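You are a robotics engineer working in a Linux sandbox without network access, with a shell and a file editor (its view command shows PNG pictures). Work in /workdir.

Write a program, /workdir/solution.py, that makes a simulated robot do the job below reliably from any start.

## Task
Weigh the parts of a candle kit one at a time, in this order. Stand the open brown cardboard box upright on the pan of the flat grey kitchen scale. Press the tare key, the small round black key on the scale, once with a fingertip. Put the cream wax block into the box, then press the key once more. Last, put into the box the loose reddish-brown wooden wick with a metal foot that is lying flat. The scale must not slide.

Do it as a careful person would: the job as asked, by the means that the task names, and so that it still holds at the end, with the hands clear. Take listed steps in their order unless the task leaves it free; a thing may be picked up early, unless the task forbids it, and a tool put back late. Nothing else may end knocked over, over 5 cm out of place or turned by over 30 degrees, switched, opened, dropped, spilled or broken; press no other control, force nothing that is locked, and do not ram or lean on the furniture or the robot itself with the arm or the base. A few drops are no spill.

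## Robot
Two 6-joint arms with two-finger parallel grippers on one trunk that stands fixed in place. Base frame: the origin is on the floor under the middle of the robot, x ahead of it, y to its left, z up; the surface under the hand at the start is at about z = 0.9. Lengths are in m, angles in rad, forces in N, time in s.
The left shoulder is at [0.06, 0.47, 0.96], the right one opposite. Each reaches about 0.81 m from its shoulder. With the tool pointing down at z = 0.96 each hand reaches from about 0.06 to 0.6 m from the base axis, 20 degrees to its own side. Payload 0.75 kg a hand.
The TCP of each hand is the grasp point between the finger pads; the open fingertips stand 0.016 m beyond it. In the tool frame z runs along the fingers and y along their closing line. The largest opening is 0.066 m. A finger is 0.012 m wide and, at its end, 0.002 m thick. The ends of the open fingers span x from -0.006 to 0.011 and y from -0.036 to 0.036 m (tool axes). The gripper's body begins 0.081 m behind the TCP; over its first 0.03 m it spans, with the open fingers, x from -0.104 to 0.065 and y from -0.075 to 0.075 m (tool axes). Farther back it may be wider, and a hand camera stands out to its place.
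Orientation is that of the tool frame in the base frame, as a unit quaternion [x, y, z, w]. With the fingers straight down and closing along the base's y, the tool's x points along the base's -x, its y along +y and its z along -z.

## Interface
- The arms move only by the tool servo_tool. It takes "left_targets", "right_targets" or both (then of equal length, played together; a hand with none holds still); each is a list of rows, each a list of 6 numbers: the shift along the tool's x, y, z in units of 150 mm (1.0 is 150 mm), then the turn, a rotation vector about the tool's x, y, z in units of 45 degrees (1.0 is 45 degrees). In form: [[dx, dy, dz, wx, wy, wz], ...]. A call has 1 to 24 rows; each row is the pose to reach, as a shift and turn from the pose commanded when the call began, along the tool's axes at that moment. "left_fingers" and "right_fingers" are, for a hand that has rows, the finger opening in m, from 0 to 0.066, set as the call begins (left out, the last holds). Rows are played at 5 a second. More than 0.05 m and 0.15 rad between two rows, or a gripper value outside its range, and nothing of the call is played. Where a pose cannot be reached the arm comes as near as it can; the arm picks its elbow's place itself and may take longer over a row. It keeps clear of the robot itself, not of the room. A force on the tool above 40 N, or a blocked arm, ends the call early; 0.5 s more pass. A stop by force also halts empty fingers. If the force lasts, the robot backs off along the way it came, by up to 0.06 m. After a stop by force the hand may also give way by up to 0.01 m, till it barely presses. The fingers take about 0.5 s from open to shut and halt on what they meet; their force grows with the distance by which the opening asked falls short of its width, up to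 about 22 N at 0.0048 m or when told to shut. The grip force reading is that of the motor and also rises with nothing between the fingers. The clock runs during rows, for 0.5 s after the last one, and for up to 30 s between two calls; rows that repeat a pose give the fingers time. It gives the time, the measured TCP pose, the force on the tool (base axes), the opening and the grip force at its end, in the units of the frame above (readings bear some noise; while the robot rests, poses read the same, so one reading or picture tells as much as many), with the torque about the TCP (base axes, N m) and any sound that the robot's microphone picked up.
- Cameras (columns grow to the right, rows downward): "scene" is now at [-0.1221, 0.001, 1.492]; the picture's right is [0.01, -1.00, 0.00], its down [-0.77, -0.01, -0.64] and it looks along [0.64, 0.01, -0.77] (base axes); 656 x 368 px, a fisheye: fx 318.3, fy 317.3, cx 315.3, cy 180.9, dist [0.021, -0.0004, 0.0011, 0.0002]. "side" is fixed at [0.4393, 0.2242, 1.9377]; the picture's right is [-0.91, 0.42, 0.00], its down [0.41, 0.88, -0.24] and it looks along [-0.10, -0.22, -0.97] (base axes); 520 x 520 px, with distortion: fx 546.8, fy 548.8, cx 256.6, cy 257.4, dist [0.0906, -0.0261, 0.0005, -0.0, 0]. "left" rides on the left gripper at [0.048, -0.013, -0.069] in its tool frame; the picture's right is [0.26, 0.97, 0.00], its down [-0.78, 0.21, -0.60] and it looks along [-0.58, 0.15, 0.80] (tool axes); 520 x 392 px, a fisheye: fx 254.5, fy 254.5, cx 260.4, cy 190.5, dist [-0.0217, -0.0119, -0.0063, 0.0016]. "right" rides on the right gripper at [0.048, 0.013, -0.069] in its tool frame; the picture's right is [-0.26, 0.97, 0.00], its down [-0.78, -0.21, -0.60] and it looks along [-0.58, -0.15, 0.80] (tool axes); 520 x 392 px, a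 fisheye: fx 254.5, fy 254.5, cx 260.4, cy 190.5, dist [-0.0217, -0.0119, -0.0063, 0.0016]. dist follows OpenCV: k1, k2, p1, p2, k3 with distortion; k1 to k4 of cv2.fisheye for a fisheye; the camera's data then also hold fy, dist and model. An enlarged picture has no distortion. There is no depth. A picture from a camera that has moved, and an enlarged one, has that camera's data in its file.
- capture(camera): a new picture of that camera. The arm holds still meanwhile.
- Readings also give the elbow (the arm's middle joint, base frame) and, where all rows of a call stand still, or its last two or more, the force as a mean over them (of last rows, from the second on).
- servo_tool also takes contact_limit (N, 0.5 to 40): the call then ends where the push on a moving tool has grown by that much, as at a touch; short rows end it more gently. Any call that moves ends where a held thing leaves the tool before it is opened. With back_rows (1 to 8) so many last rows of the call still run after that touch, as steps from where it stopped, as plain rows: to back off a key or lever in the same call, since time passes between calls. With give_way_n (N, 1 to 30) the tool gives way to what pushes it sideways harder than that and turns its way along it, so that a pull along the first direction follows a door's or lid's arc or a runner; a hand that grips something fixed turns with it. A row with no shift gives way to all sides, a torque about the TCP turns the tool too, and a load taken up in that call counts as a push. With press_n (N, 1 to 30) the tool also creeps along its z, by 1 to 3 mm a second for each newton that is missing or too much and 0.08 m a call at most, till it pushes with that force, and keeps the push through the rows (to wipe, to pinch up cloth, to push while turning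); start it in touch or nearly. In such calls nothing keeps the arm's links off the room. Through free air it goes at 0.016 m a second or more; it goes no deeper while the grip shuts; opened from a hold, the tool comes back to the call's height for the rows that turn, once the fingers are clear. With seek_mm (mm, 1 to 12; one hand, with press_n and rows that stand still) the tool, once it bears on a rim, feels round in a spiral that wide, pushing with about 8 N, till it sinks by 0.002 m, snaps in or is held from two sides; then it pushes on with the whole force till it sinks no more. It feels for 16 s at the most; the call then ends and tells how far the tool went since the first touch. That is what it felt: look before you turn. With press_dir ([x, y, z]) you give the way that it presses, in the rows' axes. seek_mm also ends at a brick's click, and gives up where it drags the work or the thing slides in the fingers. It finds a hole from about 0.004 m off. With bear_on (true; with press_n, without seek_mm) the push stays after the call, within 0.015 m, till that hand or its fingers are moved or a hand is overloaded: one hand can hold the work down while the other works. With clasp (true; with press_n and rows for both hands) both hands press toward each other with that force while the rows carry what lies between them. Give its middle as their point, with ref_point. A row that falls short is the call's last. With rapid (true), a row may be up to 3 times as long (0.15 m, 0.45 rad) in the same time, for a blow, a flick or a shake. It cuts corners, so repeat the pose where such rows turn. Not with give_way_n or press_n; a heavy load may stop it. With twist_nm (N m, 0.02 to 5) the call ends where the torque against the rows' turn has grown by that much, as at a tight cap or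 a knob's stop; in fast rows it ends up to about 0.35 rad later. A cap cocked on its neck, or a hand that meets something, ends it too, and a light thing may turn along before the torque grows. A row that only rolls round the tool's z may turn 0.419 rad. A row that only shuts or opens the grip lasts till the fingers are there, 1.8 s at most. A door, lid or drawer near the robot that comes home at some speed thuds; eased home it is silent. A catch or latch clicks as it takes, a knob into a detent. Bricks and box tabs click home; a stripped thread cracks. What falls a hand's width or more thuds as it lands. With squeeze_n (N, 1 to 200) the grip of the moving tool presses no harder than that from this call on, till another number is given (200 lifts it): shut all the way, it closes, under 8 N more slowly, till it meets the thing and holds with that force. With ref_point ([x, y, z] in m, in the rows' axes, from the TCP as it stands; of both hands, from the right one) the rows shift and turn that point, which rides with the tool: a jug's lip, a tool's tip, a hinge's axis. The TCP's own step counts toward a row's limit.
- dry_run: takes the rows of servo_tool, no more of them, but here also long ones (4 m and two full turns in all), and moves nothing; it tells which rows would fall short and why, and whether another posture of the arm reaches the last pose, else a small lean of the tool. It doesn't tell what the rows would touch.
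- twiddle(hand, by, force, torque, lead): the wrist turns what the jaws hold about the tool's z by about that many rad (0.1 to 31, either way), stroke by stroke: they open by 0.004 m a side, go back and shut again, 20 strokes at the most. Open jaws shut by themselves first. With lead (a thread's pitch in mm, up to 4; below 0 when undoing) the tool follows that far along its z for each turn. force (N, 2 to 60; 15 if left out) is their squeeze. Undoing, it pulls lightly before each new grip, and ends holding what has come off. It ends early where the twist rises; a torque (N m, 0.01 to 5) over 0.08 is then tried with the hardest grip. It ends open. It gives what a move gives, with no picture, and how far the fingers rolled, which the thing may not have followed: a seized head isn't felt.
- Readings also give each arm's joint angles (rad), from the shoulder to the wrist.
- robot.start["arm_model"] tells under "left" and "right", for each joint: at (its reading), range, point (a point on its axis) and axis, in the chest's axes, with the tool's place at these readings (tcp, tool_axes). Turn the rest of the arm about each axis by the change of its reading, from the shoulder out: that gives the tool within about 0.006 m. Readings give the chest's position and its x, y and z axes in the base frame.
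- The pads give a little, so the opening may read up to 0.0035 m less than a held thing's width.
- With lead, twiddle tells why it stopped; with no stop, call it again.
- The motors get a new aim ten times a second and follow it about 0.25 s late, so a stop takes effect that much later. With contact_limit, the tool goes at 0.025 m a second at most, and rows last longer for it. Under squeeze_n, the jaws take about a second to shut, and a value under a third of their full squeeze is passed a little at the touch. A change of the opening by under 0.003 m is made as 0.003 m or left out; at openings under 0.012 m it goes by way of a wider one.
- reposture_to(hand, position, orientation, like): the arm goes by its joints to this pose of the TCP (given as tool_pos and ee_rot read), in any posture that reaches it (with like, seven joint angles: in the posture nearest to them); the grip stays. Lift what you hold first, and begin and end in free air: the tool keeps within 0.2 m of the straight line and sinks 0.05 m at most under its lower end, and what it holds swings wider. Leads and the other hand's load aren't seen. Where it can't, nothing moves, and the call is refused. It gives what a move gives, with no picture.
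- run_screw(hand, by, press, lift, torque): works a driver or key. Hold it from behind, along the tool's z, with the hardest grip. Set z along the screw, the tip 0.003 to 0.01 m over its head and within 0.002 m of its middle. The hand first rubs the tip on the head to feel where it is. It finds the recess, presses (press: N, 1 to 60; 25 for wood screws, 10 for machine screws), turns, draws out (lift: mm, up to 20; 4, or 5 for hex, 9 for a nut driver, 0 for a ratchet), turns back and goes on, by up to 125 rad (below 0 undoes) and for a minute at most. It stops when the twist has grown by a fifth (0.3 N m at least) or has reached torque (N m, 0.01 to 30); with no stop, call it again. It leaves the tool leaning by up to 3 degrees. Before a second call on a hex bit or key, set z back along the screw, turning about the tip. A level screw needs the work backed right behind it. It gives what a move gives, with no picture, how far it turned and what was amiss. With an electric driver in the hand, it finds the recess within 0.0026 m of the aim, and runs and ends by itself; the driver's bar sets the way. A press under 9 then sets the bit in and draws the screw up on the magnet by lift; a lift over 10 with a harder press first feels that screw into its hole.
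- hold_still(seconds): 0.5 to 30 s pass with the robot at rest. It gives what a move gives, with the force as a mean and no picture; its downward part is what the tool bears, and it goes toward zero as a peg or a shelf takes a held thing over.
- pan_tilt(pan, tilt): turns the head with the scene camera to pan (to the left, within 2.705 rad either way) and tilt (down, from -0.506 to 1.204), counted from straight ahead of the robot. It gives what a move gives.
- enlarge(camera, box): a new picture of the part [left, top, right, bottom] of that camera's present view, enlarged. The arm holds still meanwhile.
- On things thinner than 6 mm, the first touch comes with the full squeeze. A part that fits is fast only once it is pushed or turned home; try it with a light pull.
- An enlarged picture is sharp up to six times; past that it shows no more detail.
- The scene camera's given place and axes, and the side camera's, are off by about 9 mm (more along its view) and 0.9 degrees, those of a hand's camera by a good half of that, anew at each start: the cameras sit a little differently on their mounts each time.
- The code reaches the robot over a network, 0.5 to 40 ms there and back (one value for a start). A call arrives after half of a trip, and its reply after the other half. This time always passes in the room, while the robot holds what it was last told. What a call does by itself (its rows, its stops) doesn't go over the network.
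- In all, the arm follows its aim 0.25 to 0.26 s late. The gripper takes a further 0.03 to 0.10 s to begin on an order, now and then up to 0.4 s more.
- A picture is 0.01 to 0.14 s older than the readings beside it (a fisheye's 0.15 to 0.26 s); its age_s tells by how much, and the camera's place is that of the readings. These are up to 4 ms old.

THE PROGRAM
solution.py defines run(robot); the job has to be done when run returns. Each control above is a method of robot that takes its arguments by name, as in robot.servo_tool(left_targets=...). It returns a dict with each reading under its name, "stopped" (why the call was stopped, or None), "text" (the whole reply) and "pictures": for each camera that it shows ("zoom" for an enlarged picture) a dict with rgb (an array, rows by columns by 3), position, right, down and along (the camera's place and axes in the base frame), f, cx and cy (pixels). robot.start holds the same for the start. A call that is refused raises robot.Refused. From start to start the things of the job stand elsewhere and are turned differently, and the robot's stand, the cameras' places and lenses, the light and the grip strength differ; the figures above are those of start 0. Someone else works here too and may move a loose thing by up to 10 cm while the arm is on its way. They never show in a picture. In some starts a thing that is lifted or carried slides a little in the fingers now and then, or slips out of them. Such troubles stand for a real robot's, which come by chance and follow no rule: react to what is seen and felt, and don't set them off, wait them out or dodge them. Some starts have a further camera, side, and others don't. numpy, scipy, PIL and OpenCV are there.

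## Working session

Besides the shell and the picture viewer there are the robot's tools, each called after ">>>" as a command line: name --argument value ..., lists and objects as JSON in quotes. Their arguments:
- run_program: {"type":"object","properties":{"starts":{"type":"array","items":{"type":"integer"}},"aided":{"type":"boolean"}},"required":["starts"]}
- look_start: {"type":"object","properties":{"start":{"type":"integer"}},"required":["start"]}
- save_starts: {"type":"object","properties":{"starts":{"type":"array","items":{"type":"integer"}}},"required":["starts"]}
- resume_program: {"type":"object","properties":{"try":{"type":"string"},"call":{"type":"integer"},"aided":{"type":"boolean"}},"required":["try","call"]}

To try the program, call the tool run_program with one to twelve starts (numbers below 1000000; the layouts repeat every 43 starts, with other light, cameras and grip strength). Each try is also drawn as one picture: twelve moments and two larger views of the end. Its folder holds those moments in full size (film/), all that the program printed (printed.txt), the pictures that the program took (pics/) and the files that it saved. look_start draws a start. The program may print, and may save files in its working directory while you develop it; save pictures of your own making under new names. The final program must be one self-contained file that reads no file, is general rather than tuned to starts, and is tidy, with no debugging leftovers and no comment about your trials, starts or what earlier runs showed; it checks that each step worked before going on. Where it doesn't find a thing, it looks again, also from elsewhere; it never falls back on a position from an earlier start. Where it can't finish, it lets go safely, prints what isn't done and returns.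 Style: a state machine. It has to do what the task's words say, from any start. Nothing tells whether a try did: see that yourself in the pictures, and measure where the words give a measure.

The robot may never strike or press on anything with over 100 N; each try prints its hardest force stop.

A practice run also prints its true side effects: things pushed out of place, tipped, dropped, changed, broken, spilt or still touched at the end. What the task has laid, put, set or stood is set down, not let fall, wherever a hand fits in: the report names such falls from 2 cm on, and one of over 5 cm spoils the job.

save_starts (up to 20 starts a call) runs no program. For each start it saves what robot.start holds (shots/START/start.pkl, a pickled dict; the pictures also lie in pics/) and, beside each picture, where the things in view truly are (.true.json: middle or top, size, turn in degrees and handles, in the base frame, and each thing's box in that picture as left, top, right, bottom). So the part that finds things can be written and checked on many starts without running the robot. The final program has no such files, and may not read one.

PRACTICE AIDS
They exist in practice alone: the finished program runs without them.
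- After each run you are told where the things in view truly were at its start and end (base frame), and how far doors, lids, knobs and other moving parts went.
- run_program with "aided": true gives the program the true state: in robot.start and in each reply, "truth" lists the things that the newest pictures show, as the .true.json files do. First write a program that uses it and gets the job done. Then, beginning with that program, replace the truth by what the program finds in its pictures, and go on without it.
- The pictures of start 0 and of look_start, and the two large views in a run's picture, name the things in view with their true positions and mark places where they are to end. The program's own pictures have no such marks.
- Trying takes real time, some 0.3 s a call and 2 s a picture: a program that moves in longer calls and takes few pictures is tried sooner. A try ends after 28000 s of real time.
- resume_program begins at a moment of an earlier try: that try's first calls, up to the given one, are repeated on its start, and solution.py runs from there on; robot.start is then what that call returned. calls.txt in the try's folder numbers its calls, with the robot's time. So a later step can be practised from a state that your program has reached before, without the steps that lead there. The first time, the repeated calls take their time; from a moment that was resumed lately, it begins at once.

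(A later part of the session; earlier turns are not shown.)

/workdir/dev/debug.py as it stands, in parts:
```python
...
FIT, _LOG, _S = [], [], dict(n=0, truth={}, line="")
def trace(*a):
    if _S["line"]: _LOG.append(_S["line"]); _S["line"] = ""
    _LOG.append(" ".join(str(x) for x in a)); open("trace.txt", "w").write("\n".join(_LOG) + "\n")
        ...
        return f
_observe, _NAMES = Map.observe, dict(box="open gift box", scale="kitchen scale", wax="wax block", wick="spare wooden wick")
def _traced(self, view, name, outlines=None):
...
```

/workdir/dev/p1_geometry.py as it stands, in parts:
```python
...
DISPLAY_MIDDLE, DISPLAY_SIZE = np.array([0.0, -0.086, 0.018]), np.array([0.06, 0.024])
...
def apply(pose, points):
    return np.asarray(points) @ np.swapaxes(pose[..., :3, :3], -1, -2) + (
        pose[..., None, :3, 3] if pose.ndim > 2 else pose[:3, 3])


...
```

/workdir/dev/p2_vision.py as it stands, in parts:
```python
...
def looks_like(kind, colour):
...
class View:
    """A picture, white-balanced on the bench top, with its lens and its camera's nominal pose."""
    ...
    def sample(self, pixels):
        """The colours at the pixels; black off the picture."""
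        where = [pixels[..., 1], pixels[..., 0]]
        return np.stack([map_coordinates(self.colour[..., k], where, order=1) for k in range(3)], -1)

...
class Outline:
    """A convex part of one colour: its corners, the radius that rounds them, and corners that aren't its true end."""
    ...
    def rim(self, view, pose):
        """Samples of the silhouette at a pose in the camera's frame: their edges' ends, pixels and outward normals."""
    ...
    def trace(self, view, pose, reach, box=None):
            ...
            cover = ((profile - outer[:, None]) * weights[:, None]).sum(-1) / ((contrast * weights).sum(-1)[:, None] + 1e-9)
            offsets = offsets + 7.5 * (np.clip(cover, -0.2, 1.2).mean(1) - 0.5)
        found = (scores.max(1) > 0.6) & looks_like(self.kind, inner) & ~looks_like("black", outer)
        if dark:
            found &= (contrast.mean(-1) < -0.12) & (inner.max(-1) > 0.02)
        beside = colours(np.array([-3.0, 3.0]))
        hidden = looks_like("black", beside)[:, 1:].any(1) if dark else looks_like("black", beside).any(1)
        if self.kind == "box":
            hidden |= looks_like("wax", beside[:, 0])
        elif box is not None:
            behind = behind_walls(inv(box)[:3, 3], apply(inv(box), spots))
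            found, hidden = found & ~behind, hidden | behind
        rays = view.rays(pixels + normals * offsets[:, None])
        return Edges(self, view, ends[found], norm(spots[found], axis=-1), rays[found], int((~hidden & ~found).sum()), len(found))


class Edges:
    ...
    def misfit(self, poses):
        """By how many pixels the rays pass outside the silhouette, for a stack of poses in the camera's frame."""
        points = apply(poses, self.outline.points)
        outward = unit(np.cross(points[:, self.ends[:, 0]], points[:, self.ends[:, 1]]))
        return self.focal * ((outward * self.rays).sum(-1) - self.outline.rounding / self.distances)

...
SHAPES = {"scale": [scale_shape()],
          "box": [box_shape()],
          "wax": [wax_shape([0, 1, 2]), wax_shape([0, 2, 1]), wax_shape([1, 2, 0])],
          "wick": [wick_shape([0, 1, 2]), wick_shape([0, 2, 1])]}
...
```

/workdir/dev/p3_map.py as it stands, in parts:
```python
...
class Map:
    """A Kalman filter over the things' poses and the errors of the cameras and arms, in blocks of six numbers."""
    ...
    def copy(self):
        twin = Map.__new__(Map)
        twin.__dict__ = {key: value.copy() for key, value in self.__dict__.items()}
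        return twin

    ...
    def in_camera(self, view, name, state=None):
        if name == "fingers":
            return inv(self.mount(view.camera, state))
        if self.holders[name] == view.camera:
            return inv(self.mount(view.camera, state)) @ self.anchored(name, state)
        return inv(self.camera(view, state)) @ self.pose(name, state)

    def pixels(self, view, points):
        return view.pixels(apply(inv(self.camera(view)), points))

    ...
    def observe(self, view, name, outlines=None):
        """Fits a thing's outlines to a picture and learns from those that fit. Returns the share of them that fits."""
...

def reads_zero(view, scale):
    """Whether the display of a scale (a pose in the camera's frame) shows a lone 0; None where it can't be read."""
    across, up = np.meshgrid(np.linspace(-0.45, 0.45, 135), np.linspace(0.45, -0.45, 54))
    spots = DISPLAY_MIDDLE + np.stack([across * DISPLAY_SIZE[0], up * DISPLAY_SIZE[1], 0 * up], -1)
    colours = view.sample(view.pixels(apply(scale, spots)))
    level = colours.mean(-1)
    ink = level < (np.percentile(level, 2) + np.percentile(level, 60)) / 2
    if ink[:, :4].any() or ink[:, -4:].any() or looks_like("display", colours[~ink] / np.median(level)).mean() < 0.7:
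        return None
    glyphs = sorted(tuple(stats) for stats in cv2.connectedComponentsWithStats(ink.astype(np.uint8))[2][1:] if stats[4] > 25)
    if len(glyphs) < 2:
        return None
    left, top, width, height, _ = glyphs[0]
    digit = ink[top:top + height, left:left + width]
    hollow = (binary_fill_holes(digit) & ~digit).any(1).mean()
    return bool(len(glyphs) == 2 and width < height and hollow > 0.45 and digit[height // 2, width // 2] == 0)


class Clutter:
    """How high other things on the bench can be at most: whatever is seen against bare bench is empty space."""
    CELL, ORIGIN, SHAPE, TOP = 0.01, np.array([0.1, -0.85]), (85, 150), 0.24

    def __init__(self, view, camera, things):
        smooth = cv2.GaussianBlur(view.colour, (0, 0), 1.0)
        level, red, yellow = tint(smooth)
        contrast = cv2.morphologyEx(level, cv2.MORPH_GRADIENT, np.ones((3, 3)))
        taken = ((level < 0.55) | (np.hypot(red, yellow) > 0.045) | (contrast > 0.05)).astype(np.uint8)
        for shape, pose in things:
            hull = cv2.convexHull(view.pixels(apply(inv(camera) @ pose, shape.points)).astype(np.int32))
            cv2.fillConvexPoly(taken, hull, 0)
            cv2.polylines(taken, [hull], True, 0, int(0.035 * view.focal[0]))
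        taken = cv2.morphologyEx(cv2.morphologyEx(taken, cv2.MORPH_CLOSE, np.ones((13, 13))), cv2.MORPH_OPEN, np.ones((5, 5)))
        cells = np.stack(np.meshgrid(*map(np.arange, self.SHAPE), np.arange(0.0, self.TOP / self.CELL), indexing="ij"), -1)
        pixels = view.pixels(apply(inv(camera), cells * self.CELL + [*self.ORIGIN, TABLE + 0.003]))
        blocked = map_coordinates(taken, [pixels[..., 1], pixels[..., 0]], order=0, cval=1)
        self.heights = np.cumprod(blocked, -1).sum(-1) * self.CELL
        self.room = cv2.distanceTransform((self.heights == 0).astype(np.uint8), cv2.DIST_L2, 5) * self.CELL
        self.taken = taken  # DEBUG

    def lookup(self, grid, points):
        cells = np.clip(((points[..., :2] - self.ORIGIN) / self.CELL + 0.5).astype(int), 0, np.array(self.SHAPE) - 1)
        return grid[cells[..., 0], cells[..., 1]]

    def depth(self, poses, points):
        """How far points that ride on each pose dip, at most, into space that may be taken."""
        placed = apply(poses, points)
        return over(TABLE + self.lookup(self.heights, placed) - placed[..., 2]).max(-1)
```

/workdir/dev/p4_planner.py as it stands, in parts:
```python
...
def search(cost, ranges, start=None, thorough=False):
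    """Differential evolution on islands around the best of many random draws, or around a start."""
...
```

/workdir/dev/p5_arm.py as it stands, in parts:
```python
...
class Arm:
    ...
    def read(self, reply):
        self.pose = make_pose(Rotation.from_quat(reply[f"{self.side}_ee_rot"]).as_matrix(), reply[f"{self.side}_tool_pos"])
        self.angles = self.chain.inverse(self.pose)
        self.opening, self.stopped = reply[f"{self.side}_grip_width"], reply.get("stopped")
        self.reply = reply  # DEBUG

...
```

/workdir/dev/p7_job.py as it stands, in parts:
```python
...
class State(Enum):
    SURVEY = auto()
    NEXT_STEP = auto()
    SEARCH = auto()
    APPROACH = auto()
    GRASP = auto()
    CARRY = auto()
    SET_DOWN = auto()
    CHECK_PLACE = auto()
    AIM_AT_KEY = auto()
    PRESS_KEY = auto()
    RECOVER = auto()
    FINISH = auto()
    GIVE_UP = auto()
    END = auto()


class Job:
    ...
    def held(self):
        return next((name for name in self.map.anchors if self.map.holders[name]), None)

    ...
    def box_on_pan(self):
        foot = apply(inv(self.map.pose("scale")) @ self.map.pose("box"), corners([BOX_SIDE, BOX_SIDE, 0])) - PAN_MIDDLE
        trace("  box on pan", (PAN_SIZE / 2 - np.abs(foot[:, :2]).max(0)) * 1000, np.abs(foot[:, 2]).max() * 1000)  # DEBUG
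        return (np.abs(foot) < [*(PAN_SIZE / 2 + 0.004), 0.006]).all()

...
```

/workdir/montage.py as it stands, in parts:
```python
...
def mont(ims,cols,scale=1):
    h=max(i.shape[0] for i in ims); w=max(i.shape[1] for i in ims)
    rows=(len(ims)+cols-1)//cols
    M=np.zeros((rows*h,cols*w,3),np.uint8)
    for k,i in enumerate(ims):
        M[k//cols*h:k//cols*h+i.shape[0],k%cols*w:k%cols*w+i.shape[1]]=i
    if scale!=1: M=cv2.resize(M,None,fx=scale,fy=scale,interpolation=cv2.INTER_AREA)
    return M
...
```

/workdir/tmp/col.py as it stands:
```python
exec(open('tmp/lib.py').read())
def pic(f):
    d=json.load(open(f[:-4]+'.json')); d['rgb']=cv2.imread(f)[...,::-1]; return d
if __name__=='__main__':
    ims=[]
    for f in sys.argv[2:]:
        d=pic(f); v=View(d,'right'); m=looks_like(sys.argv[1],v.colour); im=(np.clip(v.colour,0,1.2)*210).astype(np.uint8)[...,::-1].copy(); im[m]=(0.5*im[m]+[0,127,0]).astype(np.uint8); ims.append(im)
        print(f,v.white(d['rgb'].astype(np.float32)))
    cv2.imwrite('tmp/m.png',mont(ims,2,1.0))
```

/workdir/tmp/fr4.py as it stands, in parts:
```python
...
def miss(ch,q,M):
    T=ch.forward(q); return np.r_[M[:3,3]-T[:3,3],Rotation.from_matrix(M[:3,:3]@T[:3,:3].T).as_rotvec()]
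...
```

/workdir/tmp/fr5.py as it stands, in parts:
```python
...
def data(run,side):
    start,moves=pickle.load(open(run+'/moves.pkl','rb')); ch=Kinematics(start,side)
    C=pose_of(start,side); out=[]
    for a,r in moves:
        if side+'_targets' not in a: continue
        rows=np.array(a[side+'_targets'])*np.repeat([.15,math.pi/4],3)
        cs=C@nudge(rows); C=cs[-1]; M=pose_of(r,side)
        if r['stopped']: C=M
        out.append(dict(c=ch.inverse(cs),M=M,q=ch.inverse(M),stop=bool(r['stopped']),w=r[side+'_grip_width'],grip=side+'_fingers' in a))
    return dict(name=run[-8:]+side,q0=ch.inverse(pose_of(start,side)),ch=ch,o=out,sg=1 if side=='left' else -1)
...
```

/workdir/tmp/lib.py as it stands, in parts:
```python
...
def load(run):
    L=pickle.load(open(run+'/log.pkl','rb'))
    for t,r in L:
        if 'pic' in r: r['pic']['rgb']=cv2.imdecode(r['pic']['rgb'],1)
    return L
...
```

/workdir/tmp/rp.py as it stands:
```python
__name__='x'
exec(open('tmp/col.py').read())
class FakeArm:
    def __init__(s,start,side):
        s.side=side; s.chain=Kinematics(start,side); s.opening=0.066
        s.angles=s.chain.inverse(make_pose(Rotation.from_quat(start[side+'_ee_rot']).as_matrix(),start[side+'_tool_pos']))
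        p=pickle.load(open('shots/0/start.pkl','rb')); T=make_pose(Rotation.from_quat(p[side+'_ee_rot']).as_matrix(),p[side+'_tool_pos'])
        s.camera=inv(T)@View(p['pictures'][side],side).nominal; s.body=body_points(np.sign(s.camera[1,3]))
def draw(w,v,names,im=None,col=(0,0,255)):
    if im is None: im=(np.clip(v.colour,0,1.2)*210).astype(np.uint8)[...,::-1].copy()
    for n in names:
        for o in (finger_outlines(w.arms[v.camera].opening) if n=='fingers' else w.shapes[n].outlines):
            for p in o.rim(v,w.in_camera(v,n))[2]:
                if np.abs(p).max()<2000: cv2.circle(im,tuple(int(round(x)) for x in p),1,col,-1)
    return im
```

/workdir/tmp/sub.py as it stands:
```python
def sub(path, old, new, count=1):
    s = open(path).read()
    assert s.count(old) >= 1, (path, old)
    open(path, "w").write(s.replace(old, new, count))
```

```bash
cd /workdir; cat > tmp/sm.py <<'EOF'
# summary of traces: python3 tmp/sm.py runs/016_*
import sys,re,numpy as np
for run in sys.argv[1:]:
    L=open(run+'/trace.txt').read().split('\n'); out=[]; state=''; miss=[]; held=set(); fails={}
    for i,l in enumerate(L):
        if l.startswith('=='): state=l[3:]
        if l.startswith('  plan'):
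            m=re.match(r'  plan (\w)\w+ cost ([\d.]+)(.*?)(?: -?\d+\.\d*)+$',l); out.append(f"{state[:2]}.{state.split()[-1]}:{m[1]}{m[2]}"+''.join('/'+x for x in re.findall(r'tilt (\d+)',m[3]))+''.join(' f'+x for x in re.findall(r'fall (-?\d+)',m[3]))+(' RELAY' if 'RELAY' in l else ''))
        if l.startswith('SETBACK'): out.append(f'[L{i+1} {state}: {l[8:60]}]')
        if l.startswith('  glide'): miss.append([float(x) for x in re.search(r'miss \[(.*?)\]',l)[1].split()])
        if l.startswith('  !!'): out.append('stop' if 'passed its limit' in l else ('click' if l.endswith("['heard: click']") else f'[L{i+1}{l[4:150]}]'))
        if l.startswith('  display'): out.append('d'+l.split()[1][0]+'='+l.split()[2][0])
        if l.startswith('  held') and 'False' in l: out.append(f'unseen@L{i+1}')
        if l.startswith('  box on pan') and state.startswith(('FINISH','NEXT_STEP key')): held.add(re.search(r'\[(.*?)\]',l)[1].strip())
        if l.startswith('  MOVED'):
            n=' '.join(l.split('[')[0].split()[2:]); short={'open gift box':'box','wax block':'wax','spare wooden wick':'wick'}.get(n,n)
            if not (short==state.split()[-1] and state.split()[0] in('CARRY','SET_DOWN','CHECK_PLACE')): out.append(f'MOVED@L{i+1} {state} {short} {l[l.index("["):]}'.replace('  ',' '))
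        for n in re.findall(r'(\w+) 0\.00',l): fails[n]=fails.get(n,0)+1
    m=np.abs(miss) if miss else np.zeros((1,3))
    print(run[5:],' '.join(out)); print('   miss xy90 %.0f z90 %.0f zmax %.0f'%(np.percentile(m[:,:2].max(1),90),np.percentile(m[:,2],90),m[:,2].max()),'pan',sorted(held)[:1],'nofit',fails)
EOF
python3 tmp/sm.py runs/016_*
cat > tmp/rec.py <<'EOF'
exec(open('tmp/rp.py').read())
class Rec:
    def __init__(s,run):
        s.obs,s.pics=pickle.load(open(run+'/rec.pkl','rb')); s.start=pickle.load(open(run+'/moves.pkl','rb'))[0]; s.cache={}
        s.arms={h:FakeArm(s.start,h) for h in('left','right')}
    def view(s,o):
        if o['view'] not in s.cache:
            p=dict(s.pics[o['view']]); p['rgb']=cv2.imdecode(p['rgb'],1); s.cache={o['view']:View(p,o['camera'])}
        return s.cache[o['view']]
    def world(s,o):
        w=Map.__new__(Map); w.__dict__={k:v.copy() for k,v in o['map'].items()}; w.shapes={n:SHAPES[n][i] for n,i in w.shapes.items()}; w.arms=s.arms
        for h,a in s.arms.items(): a.angles,a.opening,a.camera=o['arms'][h]
        return w
    def at(s,n,name=None,camera=None): return [o for o in s.obs if o['n']==n and name in(None,o['name']) and camera in(None,o['camera'])]
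    def show(s,o):
        w,v=s.world(o),s.view(o); im=draw(w,v,[o['name']],None,(255,0,0)); FIT[:]=[]; r=w.observe(v,o['name']); print(o['n'],o['camera'],o['name'],round(o['share'],2),'now',round(r,2),FIT)
        if r: draw(w,v,[o['name']],im)
        cv2.putText(im,f"{o['n']} {o['name']} {r:.2f}",(5,20),0,0.6,(0,200,255),2); return im
def save(ims,cols=3,size=420):
    ims=[cv2.resize(i,None,fx=size/max(i.shape[:2]),fy=size/max(i.shape[:2]),interpolation=cv2.INTER_AREA) for i in ims]; cv2.imwrite('tmp/m.png',mont(ims,cols,1))
EOF
cat > tmp/a.py <<'EOF'
exec(open('tmp/rec.py').read())
ims=[]
for run in sorted(glob.glob('runs/016_*')):
    R=Rec(run)
    for o in R.obs:
        p=R.pics[o['view']]
        if o['name']=='scale' and p.get('model')!='fisheye' and o['n']>15 and len(R.at(o['n'],None,o['camera']))==1:
            im=R.show(o); w=R.world(o); v=R.view(o); w.observe(v,'scale'); cv2.putText(im,run[-3:]+' '+str(reads_zero(v,w.in_camera(v,'scale'))),(5,70),0,1.5,(0,0,255),3); ims.append(im)
save(ims,7,220)
EOF
python3 tmp/a.py > /dev/null
```

```text
016_start103 AP.box:l1.6/47/48 CA.box:l0.2/48 AI.key:l0.4/22 dl=F click dl=N ds=F AP.wax:r5.0/47/47 RELAY CA.wax:r2.5/47 AP.wax:l8.5/13/49 f18 CA.wax:l6.8/49 f20 ds=F AI.key:l0.4/23 dl=N click dl=N ds=F AP.wick:r10.7/7/56 f23 CA.wick:r9.6/58 f20 [L254 CHECK_PLACE wick: the wick is not seen in the box] SE.wick:l1.4/43
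   miss xy90 1 z90 4 zmax 9 pan ['7.7 6.5'] nofit {'width': 1, 'True': 3, 'box': 14, '296': 1, '533': 1, '002': 1, 'wax': 2, '018': 3, '041': 3, 'scale': 1, '20': 3, '007': 1, '638': 1, '21': 2, '005': 1, '051': 1, '001': 1, '012': 1, 'wick': 3, '19': 1}
016_start109 AP.box:l1.5/45/45 CA.box:l0.3/45 AI.key:l4.1/53 [L65 AIM_AT_KEY key: the box is not where it was] AI.key:l4.1/57 dl=F click dl=T AP.wax:r14.6/48/48 RELAY stop stop stop stop stop CA.wax:r2.7/47 stop stop AP.wax:l12.0/9/50 f22 CA.wax:l8.2/51 f21 ds=N AI.key:l3.6/56 dl=F click dl=T AP.wick:r0.3/9/9 RELAY CA.wick:r0.2/10 AP.wick:l3.6/17/59 f16 CA.wick:l2.9/59 f15 ds=N
   miss xy90 2 z90 6 zmax 13 pan ['10.3  6.5'] nofit {'wick': 3, 'width': 1, 'True': 3, 'box': 6, '54': 1, '905': 1, '2': 1, '708': 1, '851': 1, '559': 1, '916': 1, '4': 1, 'wax': 1, '945': 1, '7': 1, '94': 1, '6': 1, '015': 3, '02': 2, '002': 1, '01': 1, '029': 1}
016_start121 AP.box:l0.1/11/11 CA.box:l0.0/11 AI.key:l0.7/32 dl=N click dl=F AP.wax:r19.2/49/50 RELAY CA.wax:r3.1/49 AP.wax:l1.6/5/21 f9 CA.wax:l1.1/22 f5 ds=N AI.key:l0.8/32 dl=N click dl=F AP.wick:r3.7/11/53 f16 CA.wick:r3.4/52 f16 MOVED@L245 SET_DOWN wick box [1. 0. 0.] tilt 0 MOVED@L246 SET_DOWN wick wax [1. 0. 0.] tilt 0 ds=N
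   miss xy90 1 z90 4 zmax 7 pan ['6.9 5.9'] nofit {'337': 1, '264': 1, '209': 1, 'width': 1, 'True': 3, 'scale': 1, '01': 1, '106': 1, '246': 1, '119': 1, '241': 1, 'box': 3, '008': 1, '025': 1, '16': 3, 'wick': 2, 'wax': 1}
016_start127 AP.box:l7.3/53/55 CA.box:l4.3/55 AI.key:r0.1/12 dr=F click dr=T AP.wax:r6.6/34/34 RELAY CA.wax:r2.0/33 AP.wax:r11.6/10/48 f21 CA.wax:r8.1/49 f21 ds=F AI.key:r0.1/11 dr=F click dr=T AP.wick:r3.6/4/52 f15 CA.wick:r3.3/52 f15 ds=F
   miss xy90 2 z90 6 zmax 12 pan ['7.7 6.9'] nofit {'width': 1, 'True': 3, 'box': 11, '406': 1, '012': 1, '001': 1, 'wick': 5, '103': 1, '3': 1, '17': 2, '015': 1, '009': 1, '005': 5, '568': 1, '569': 1, '637': 1, '628': 1}
```

View /workdir/tmp/m.png

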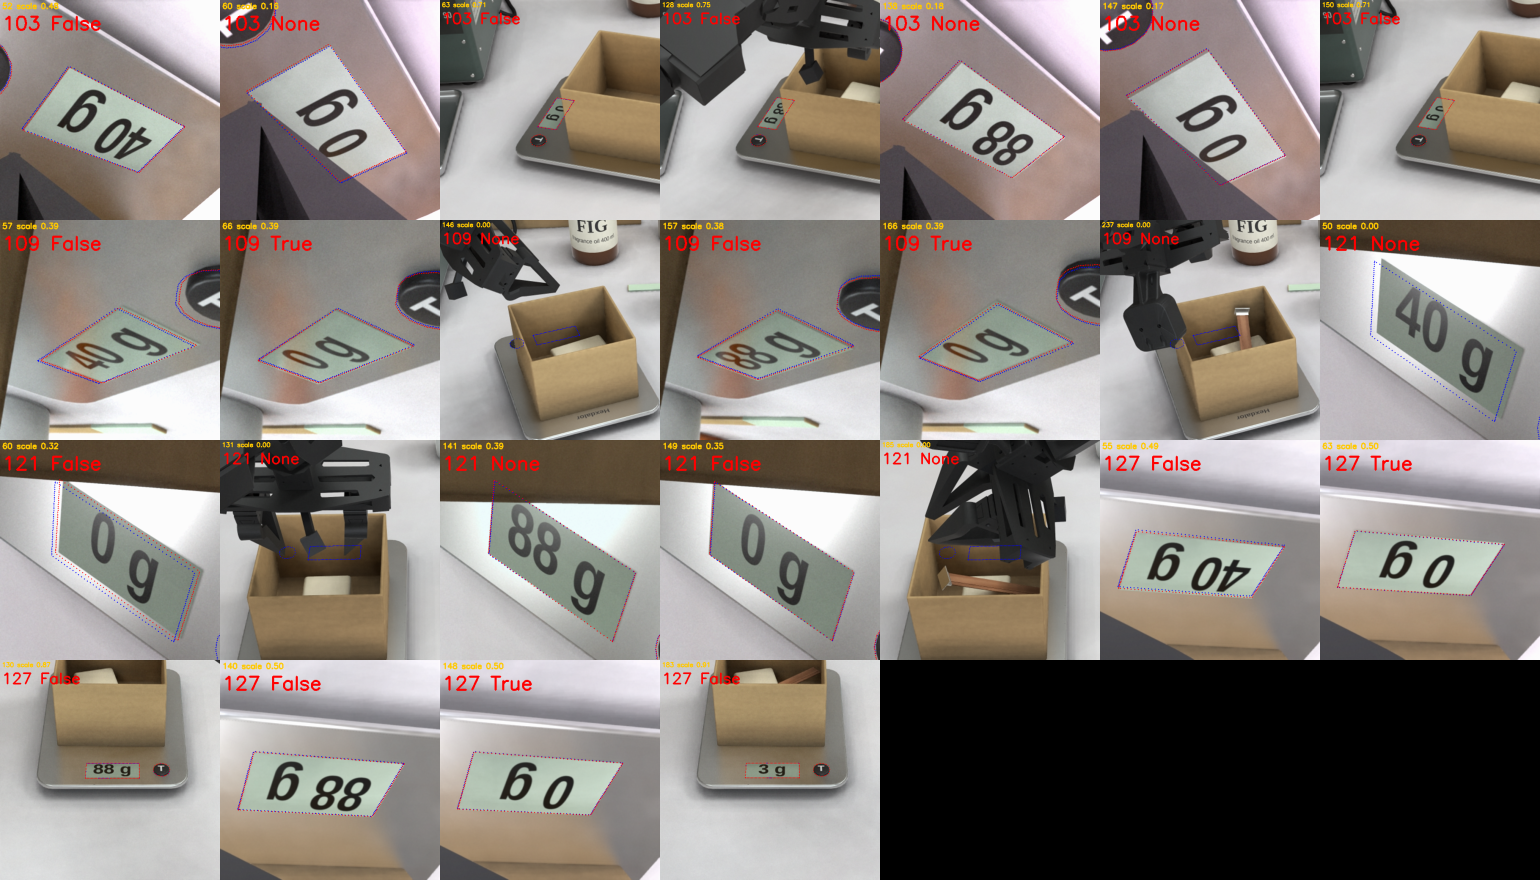

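```bash
cd /workdir; sed -i 's/re.findall(r.(\\w+) 0\\.00.,l)/re.findall(r"(box|wax|wick|scale|fingers) 0\\.00",l)/' tmp/sm.py; sed -n 58,66p runs/016_start109/trace.txt | cut -c1-200; sed -n 236,266p runs/016_start103/trace.txt | cut -c1-200
cat > tmp/a.py <<'EOF'
exec(open('tmp/rec.py').read())
ims=[]
R=Rec('runs/016_start109')
for o in R.obs:
    if 42<=o['n']<=47 and o['name']=='box': ims.append(R.show(o))
R=Rec('runs/016_start103')
for o in [o for o in R.obs if o['name']=='wick'][-9:]: ims.append(R.show(o))
save(ims,5,330)
EOF
python3 tmp/a.py
```

```text
  box on pan [9.9 4.7] 0.24757932576216155
== NEXT_STEP key
  box on pan [9.9 4.7] 0.24757932576216155
== AIM_AT_KEY key
  plan left cost 4.1 press tilt 53 -0.416 0.917 -1.044 0.205 0.27
    #43 scene: box 0.94 e[8,12,0] |
    #43 left: fingers 0.93 | box 0.00[[(64,105,146)],3,0.1] | box 0.00[[(65,106,146)],1,0.12] | scale 0.44 e[10,13,0] |
SETBACK the box is not where it was
== RECOVER key
  glide 11 miss [-0.3  1.6 -0.6] [18.1, 15.7, 10.4]
  glide 28 miss [ 0.6  1.1 -3.8] [14.8, 14.3, 5.5]
  MOVED 172 spare wooden wick [ 26.   1. -29.] tilt 131
    #173 right: box 0.27 e[3,6,0] | wick 0.30 e[1,8,4] tilt 55/131 |
  held True 0.0169
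  refined right cost 9.6 put tilt 57 fall 20 0.002 -0.015 0. -0.963 0.697 0.652 0.075
  glide 23 miss [-0.  -1.5 -0.2] [-0.7, -0.5, -3.6]
  glide 26 miss [-1.1 -0.8  1.9] [-11.0, -7.8, -7.5]
  glide 21 miss [-0.9 -0.3  6.6] [-14.8, -10.6, -4.9]
  glide 18 miss [-0.9 -0.1  2.8] [-19.1, -13.2, -6.4]
  MOVED 178 spare wooden wick [ 38. -13. -65.] tilt 131
  glide 109 miss [ 0.9  1.1 -2.7] [10.8, 10.9, 4.7]
== CHECK_PLACE wick
  MOVED 182 spare wooden wick [ -5.   2. -20.] tilt 90
    #183 scene: wax 0.31 e[3,6,0] | box 0.00[[(114,191,240)],1,0.12] | scale 0.76 e[2,7,0] |
    #183 right: box 0.28 e[3,6,0] |
  in_box wick scene 124
  in_box wick right 0
SETBACK the wick is not seen in the box
== RECOVER wick
== NEXT_STEP wick
== SEARCH wick
find wick scene 0.6 False 0
find wick scene 0.6 False 0
  plan left cost 1.4 look tilt 43 -0.011 0.318 1.459 0.262
    #189 left: wax 0.60 e[3,6,0] | box 0.75 e[2,7,0] | scale 0.26 e[2,7,0] |
  in_box wick left 1332
 wick 0.57 e[25,-22,-26] | wick 0.00[[(17,34,51)],2,0.15] |
find wick left 0.6 False 2
== NEXT_STEP []
== FINISH []
43 scene box 0.94 now 0.94 [[(226, 234, 240)], 3, 0.13]
43 left box 0.0 now 0.0 [[(64, 105, 146)], 3, 0.1]
43 left box 0.0 now 0.0 [[(65, 106, 146)], 1, 0.12]
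46 scene box 0.88 now 0.88 [[(212, 234, 240)], 1, 0.12]
166 scene wick 0.0 now 0.0 [[(12, 17, 90)], 2, 0.1]
169 right wick 0.31 now 0.31 [[(28, 29, 91)], 0, 0.12]
169 scene wick 0.0 now 0.0 [[(17, 19, 89)], 1, 0.18]
173 right wick 0.3 now 0.3 [[(27, 29, 91)], 0, 0.2]
173 scene wick 0.0 now 0.0 []
183 scene wick 0.0 now 0.0 []
183 right wick 0.0 now 0.0 []
189 left wick 0.57 now 0.57 [[(31, 34, 54)], 3, 0.16]
189 left wick 0.0 now 0.0 [[(17, 34, 51)], 2, 0.15]
```

View /workdir/tmp/m.png

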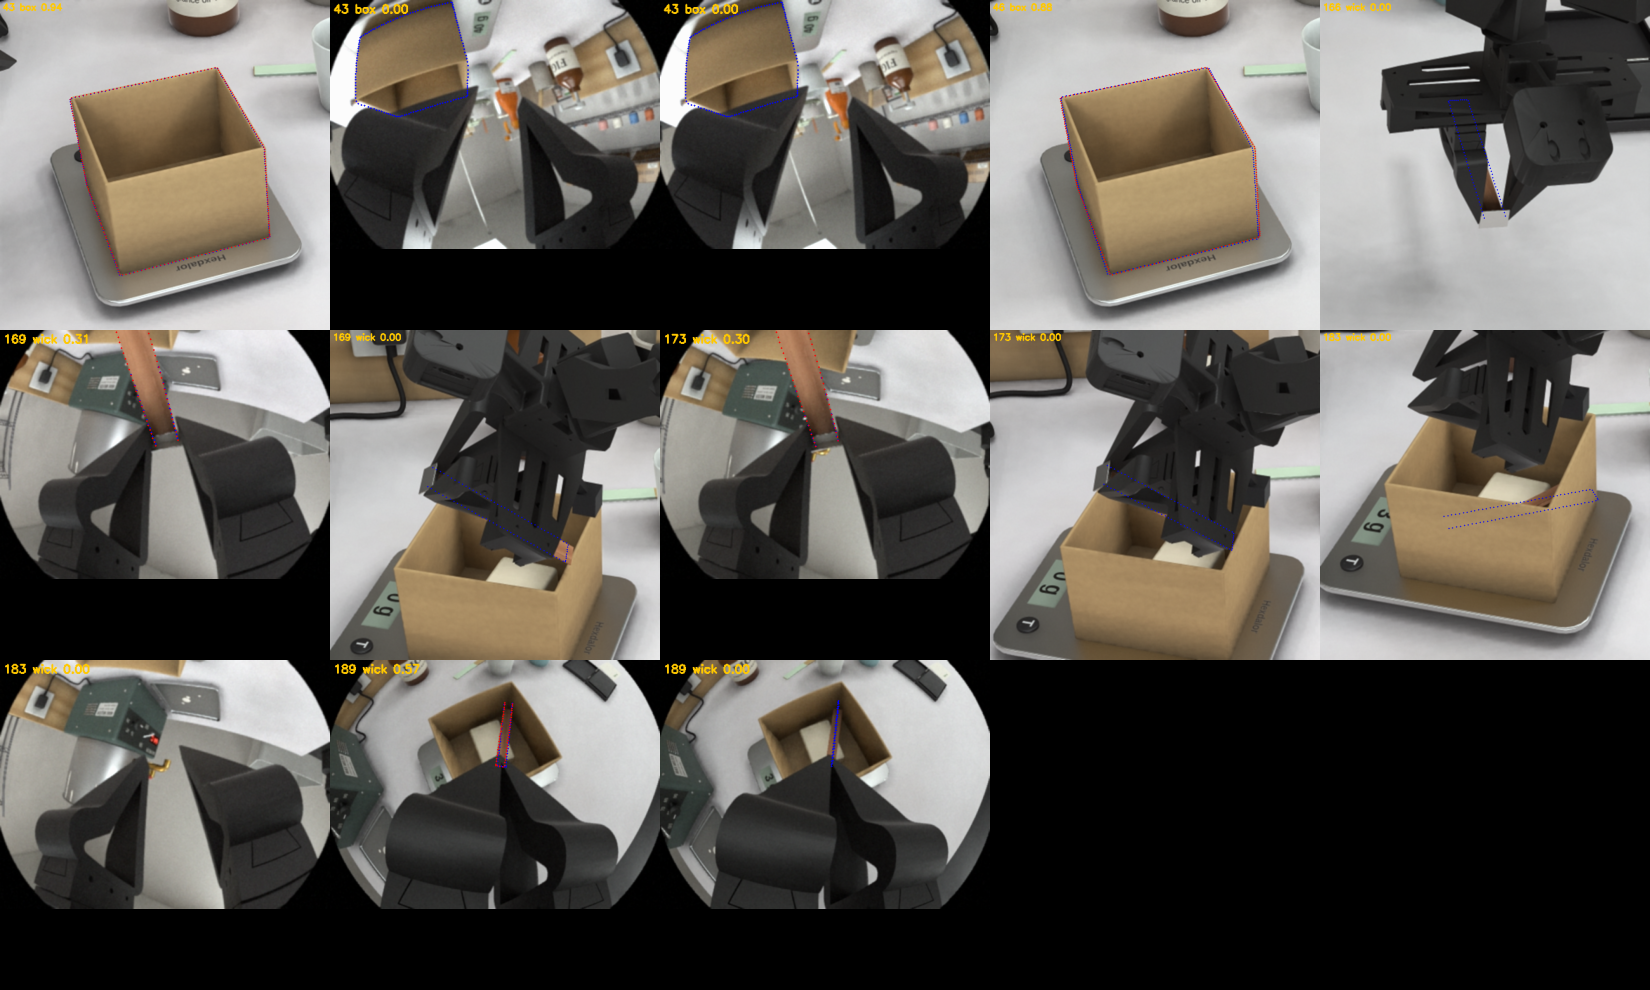

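```bash
cd /workdir; cat >> tmp/rec.py <<'EOF'
def edges(R,o,up=1):
    w,v=R.world(o),R.view(o); log=[]; old=Outline.trace
    def t(self,view,pose,reach,box=None):
        e=old(self,view,pose,reach,box); log.append((self,pose,e)); return e
    Outline.trace=t; FIT[:]=[]; r=w.observe(v,o['name']); Outline.trace=old
    im=(np.clip(v.colour,0,1.2)*210).astype(np.uint8)[...,::-1].copy(); im=cv2.resize(im,None,fx=up,fy=up); done=set()
    for ol,pose,e in log[::-1]:
        if id(ol) in done: break
        done.add(id(ol))
        for p in ol.rim(v,pose)[2]:
            if np.abs(p).max()<2000: cv2.circle(im,tuple(int(round((x+.5)*up)) for x in p),1,(0,0,255),-1)
        if len(e.rays):
            for p,m in zip(v.pixels(e.rays),e.misfit(pose[None])[0]): cv2.circle(im,tuple(int(round((x+.5)*up)) for x in p),2,(0,255,0) if abs(m)<1.5 else (255,0,0),-1)
    cv2.putText(im,f"{o['n']} {o['name']} {r:.2f} {FIT[:2]}",(5,20),0,0.6,(0,200,255),2); return im
EOF
cat > tmp/a.py <<'EOF'
exec(open('tmp/rec.py').read())
ims=[]
for run in sorted(glob.glob('runs/016_*')):
    R=Rec(run)
    for o in R.obs:
        if o['name']=='box' and not o['share'] and o['fit'] and o['fit'][0][0][0]>.4*o['fit'][0][0][1] and o['fit'][0][0][0]>.15*o['fit'][0][0][2]: ims.append(edges(R,o)); print(run,o['n'],o['fit'],o['map']['holders']['box'])
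save(ims[::max(1,len(ims)//12)][:12],4,400)
EOF
python3 tmp/a.py
```

```text
runs/016_start103 40 [[(122, 201, 240)], 0, 0.08] None
runs/016_start103 42 [[(89, 214, 240)], 11, 0.45] None
runs/016_start103 48 [[(26, 63, 145)], 0, 0.13] None
runs/016_start103 100 [[(39, 64, 122)], 5, 0.23] None
runs/016_start103 103 [[(39, 76, 151)], 2, 0.29] None
runs/016_start103 114 [[(36, 85, 184)], 7, 0.11] None
runs/016_start103 127 [[(117, 196, 240)], 1, 0.13] None
runs/016_start103 183 [[(114, 191, 240)], 1, 0.12] None
runs/016_start109 43 [[(64, 105, 146)], 3, 0.1] None
runs/016_start109 43 [[(65, 106, 146)], 1, 0.12] None
runs/016_start109 77 [[(58, 63, 90)], 36, 0.23] None
runs/016_start109 217 [[(18, 19, 106)], 1, 0.17] None
runs/016_start109 222 [[(23, 37, 152)], 0, 0.18] None
runs/016_start121 156 [[(37, 62, 117)], 1, 0.12] None
runs/016_start121 159 [[(38, 39, 134)], 35, 0.09] None
runs/016_start121 167 [[(39, 46, 134)], 39, 0.12] None
runs/016_start127 51 [[(31, 58, 139)], 2, 0.09] None
runs/016_start127 53 [[(30, 46, 171)], 2, 0.14] None
runs/016_start127 68 [[(43, 73, 118)], 3, 0.13] None
runs/016_start127 71 [[(22, 54, 141)], 2, 0.15] None
runs/016_start127 120 [[(65, 109, 213)], 2, 0.06] None
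runs/016_start127 136 [[(30, 59, 140)], 1, 0.16] None
runs/016_start127 138 [[(31, 51, 172)], 1, 0.12] None
runs/016_start127 154 [[(34, 56, 139)], 1, 0.09] None
runs/016_start127 157 [[(31, 52, 157)], 0, 0.12] None
runs/016_start127 165 [[(30, 51, 156)], 0, 0.08] None
```

View /workdir/tmp/m.png

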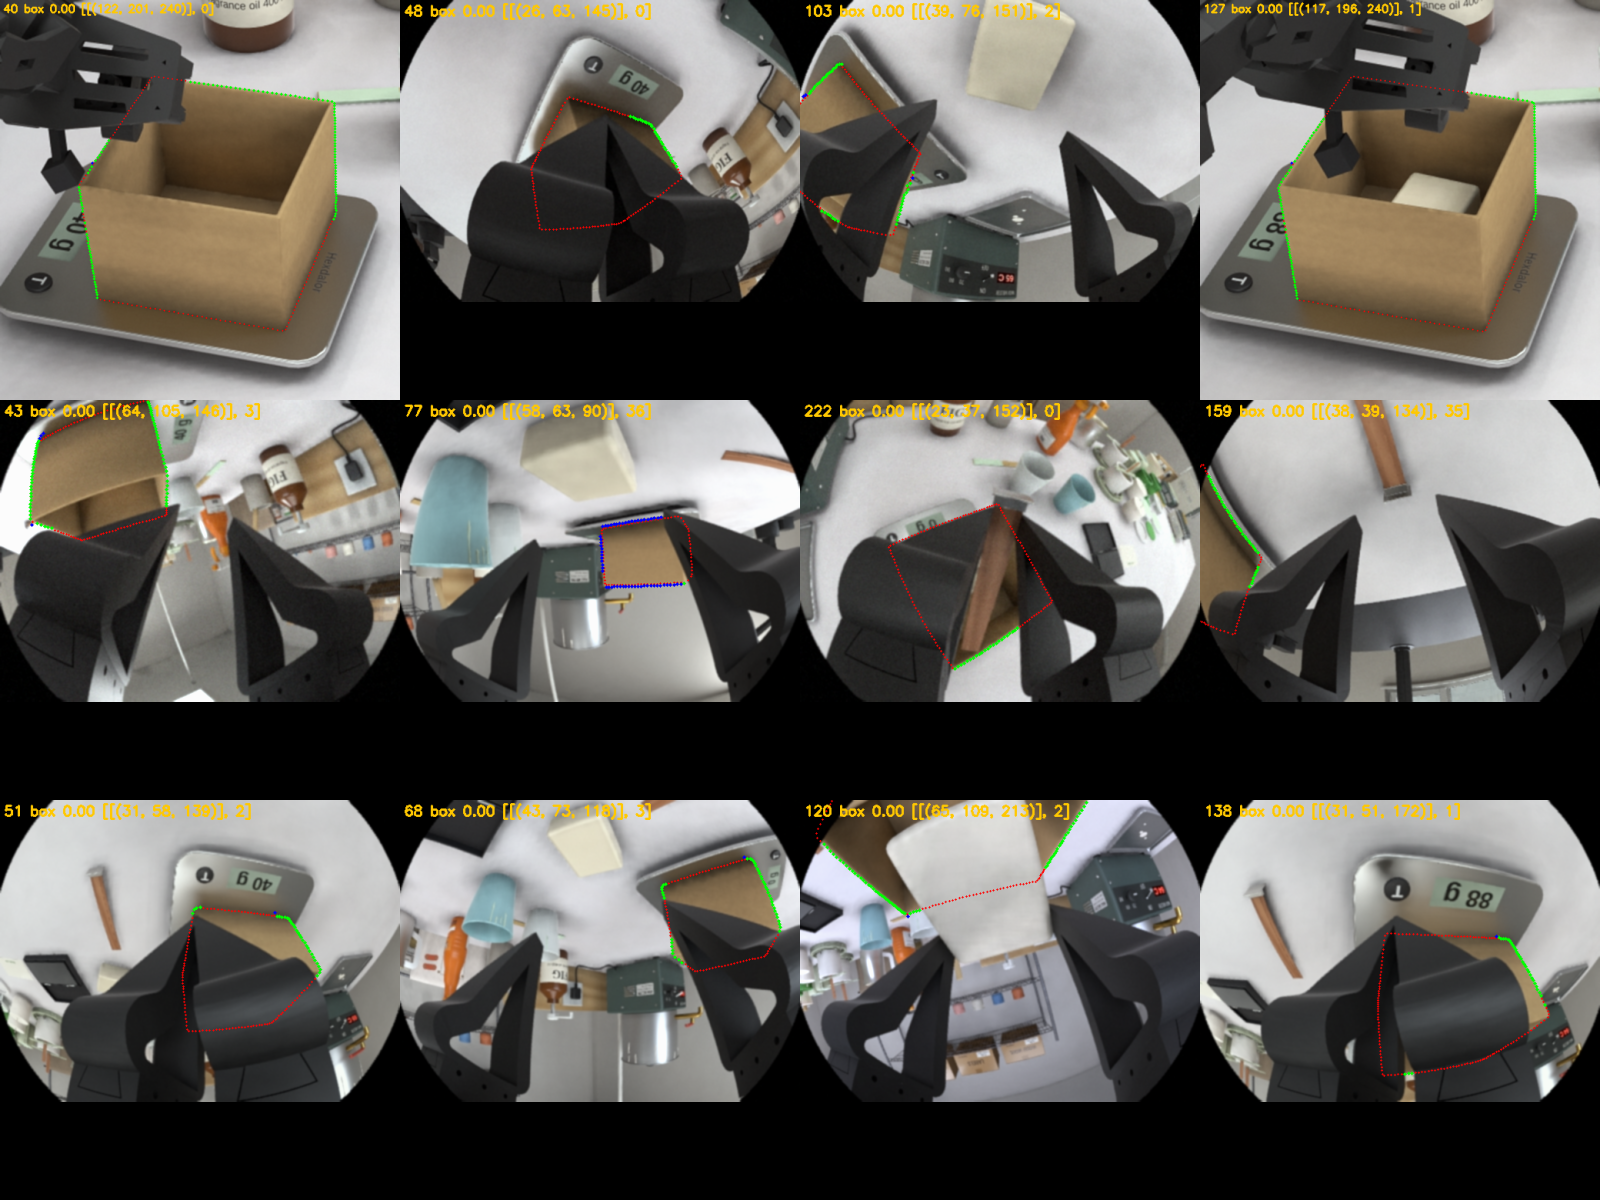

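```bash
cd /workdir; python3 - <<'EOF'
exec(open('tmp/sub.py').read())
sub('dev/p2_vision.py','''            hidden |= looks_like("wax", beside[:, 0])
''','''            may_be_mirrored = (self.points[ends, 2] < 0.001).all(1)
            hidden |= may_be_mirrored | looks_like("wax", beside[:, 0])
''')
s=open('dev/p3_map.py').read()
a=s.index('def reads_zero'); b=s.index('class Clutter')
s=s[:a]+'''def reads_zero(view, scale):
    """Whether the display of a scale (a pose in the camera's frame) shows a lone 0; None where it can't be read."""
    across, up = np.meshgrid(np.linspace(-0.46, 0.46, 140), np.linspace(0.48, -0.48, 58))
    spots = DISPLAY_MIDDLE + np.stack([across * DISPLAY_SIZE[0], up * DISPLAY_SIZE[1], 0 * up], -1)
    level = view.sample(view.pixels(apply(scale, spots))).mean(-1)
    ink = level < (np.percentile(level, 2) + np.percentile(level, 55)) / 2
    patches = cv2.connectedComponentsWithStats(ink.astype(np.uint8))[2][1:]
    glyphs = sorted((left, top, width, height) for left, top, width, height, area in patches if area > 25 and height > 15)
    if len(glyphs) < 2:
        return None
    (left, top, width, height), (last_left, _, last_width, _) = glyphs[0], glyphs[-1]
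    margins = np.array([left, ink.shape[1] - last_left - last_width])
    if margins.min() < 8 or np.ptp(margins) > 12 or max(glyph[3] for glyph in glyphs) > 46:
        return None
    digit = ink[top:top + height, left:left + width]
    hollow = (binary_fill_holes(digit) & ~digit).any(1).mean()
    DBG.append((ink, glyphs, hollow))  # DEBUG
    return bool(len(glyphs) == 2 and width < height and hollow > 0.45 and digit[height // 2, width // 2] == 0)


'''+s[b:]
open('dev/p3_map.py','w').write(s)
EOF
cat > tmp/disp.py <<'EOF'
exec(open('tmp/rec.py').read())
ims=[]; DBG=[]
for run in sorted(glob.glob(sys.argv[1])):
    R=Rec(run)
    for o in R.obs:
        p=R.pics[o['view']]
        if o['name']=='scale' and p.get('model')!='fisheye' and o['n']>15 and len(R.at(o['n'],None,o['camera']))==1:
            w=R.world(o); v=R.view(o); w.observe(v,'scale'); DBG[:]=[]; z=reads_zero(v,w.in_camera(v,'scale'))
            a,u=np.meshgrid(np.linspace(-.46,.46,140),np.linspace(.48,-.48,58)); im=(np.clip(v.sample(v.pixels(apply(w.in_camera(v,'scale'),DISPLAY_MIDDLE+np.stack([a*.06,u*.024,0*u],-1)))),0,1.2)*210).astype(np.uint8)[...,::-1]
            im=np.vstack([im,np.dstack([DBG[0][0]*255]*3).astype(np.uint8) if DBG else 0*im,0*im[:20]]); cv2.putText(im,f"{run[-3:]} {o['n']} {z}",(2,131),0,.5,(0,200,255),1); ims.append(im)
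cv2.imwrite('tmp/m.png',mont(ims,9,1))
EOF
python3 tmp/disp.py 'runs/016_*'
```

```text
(no output)
```

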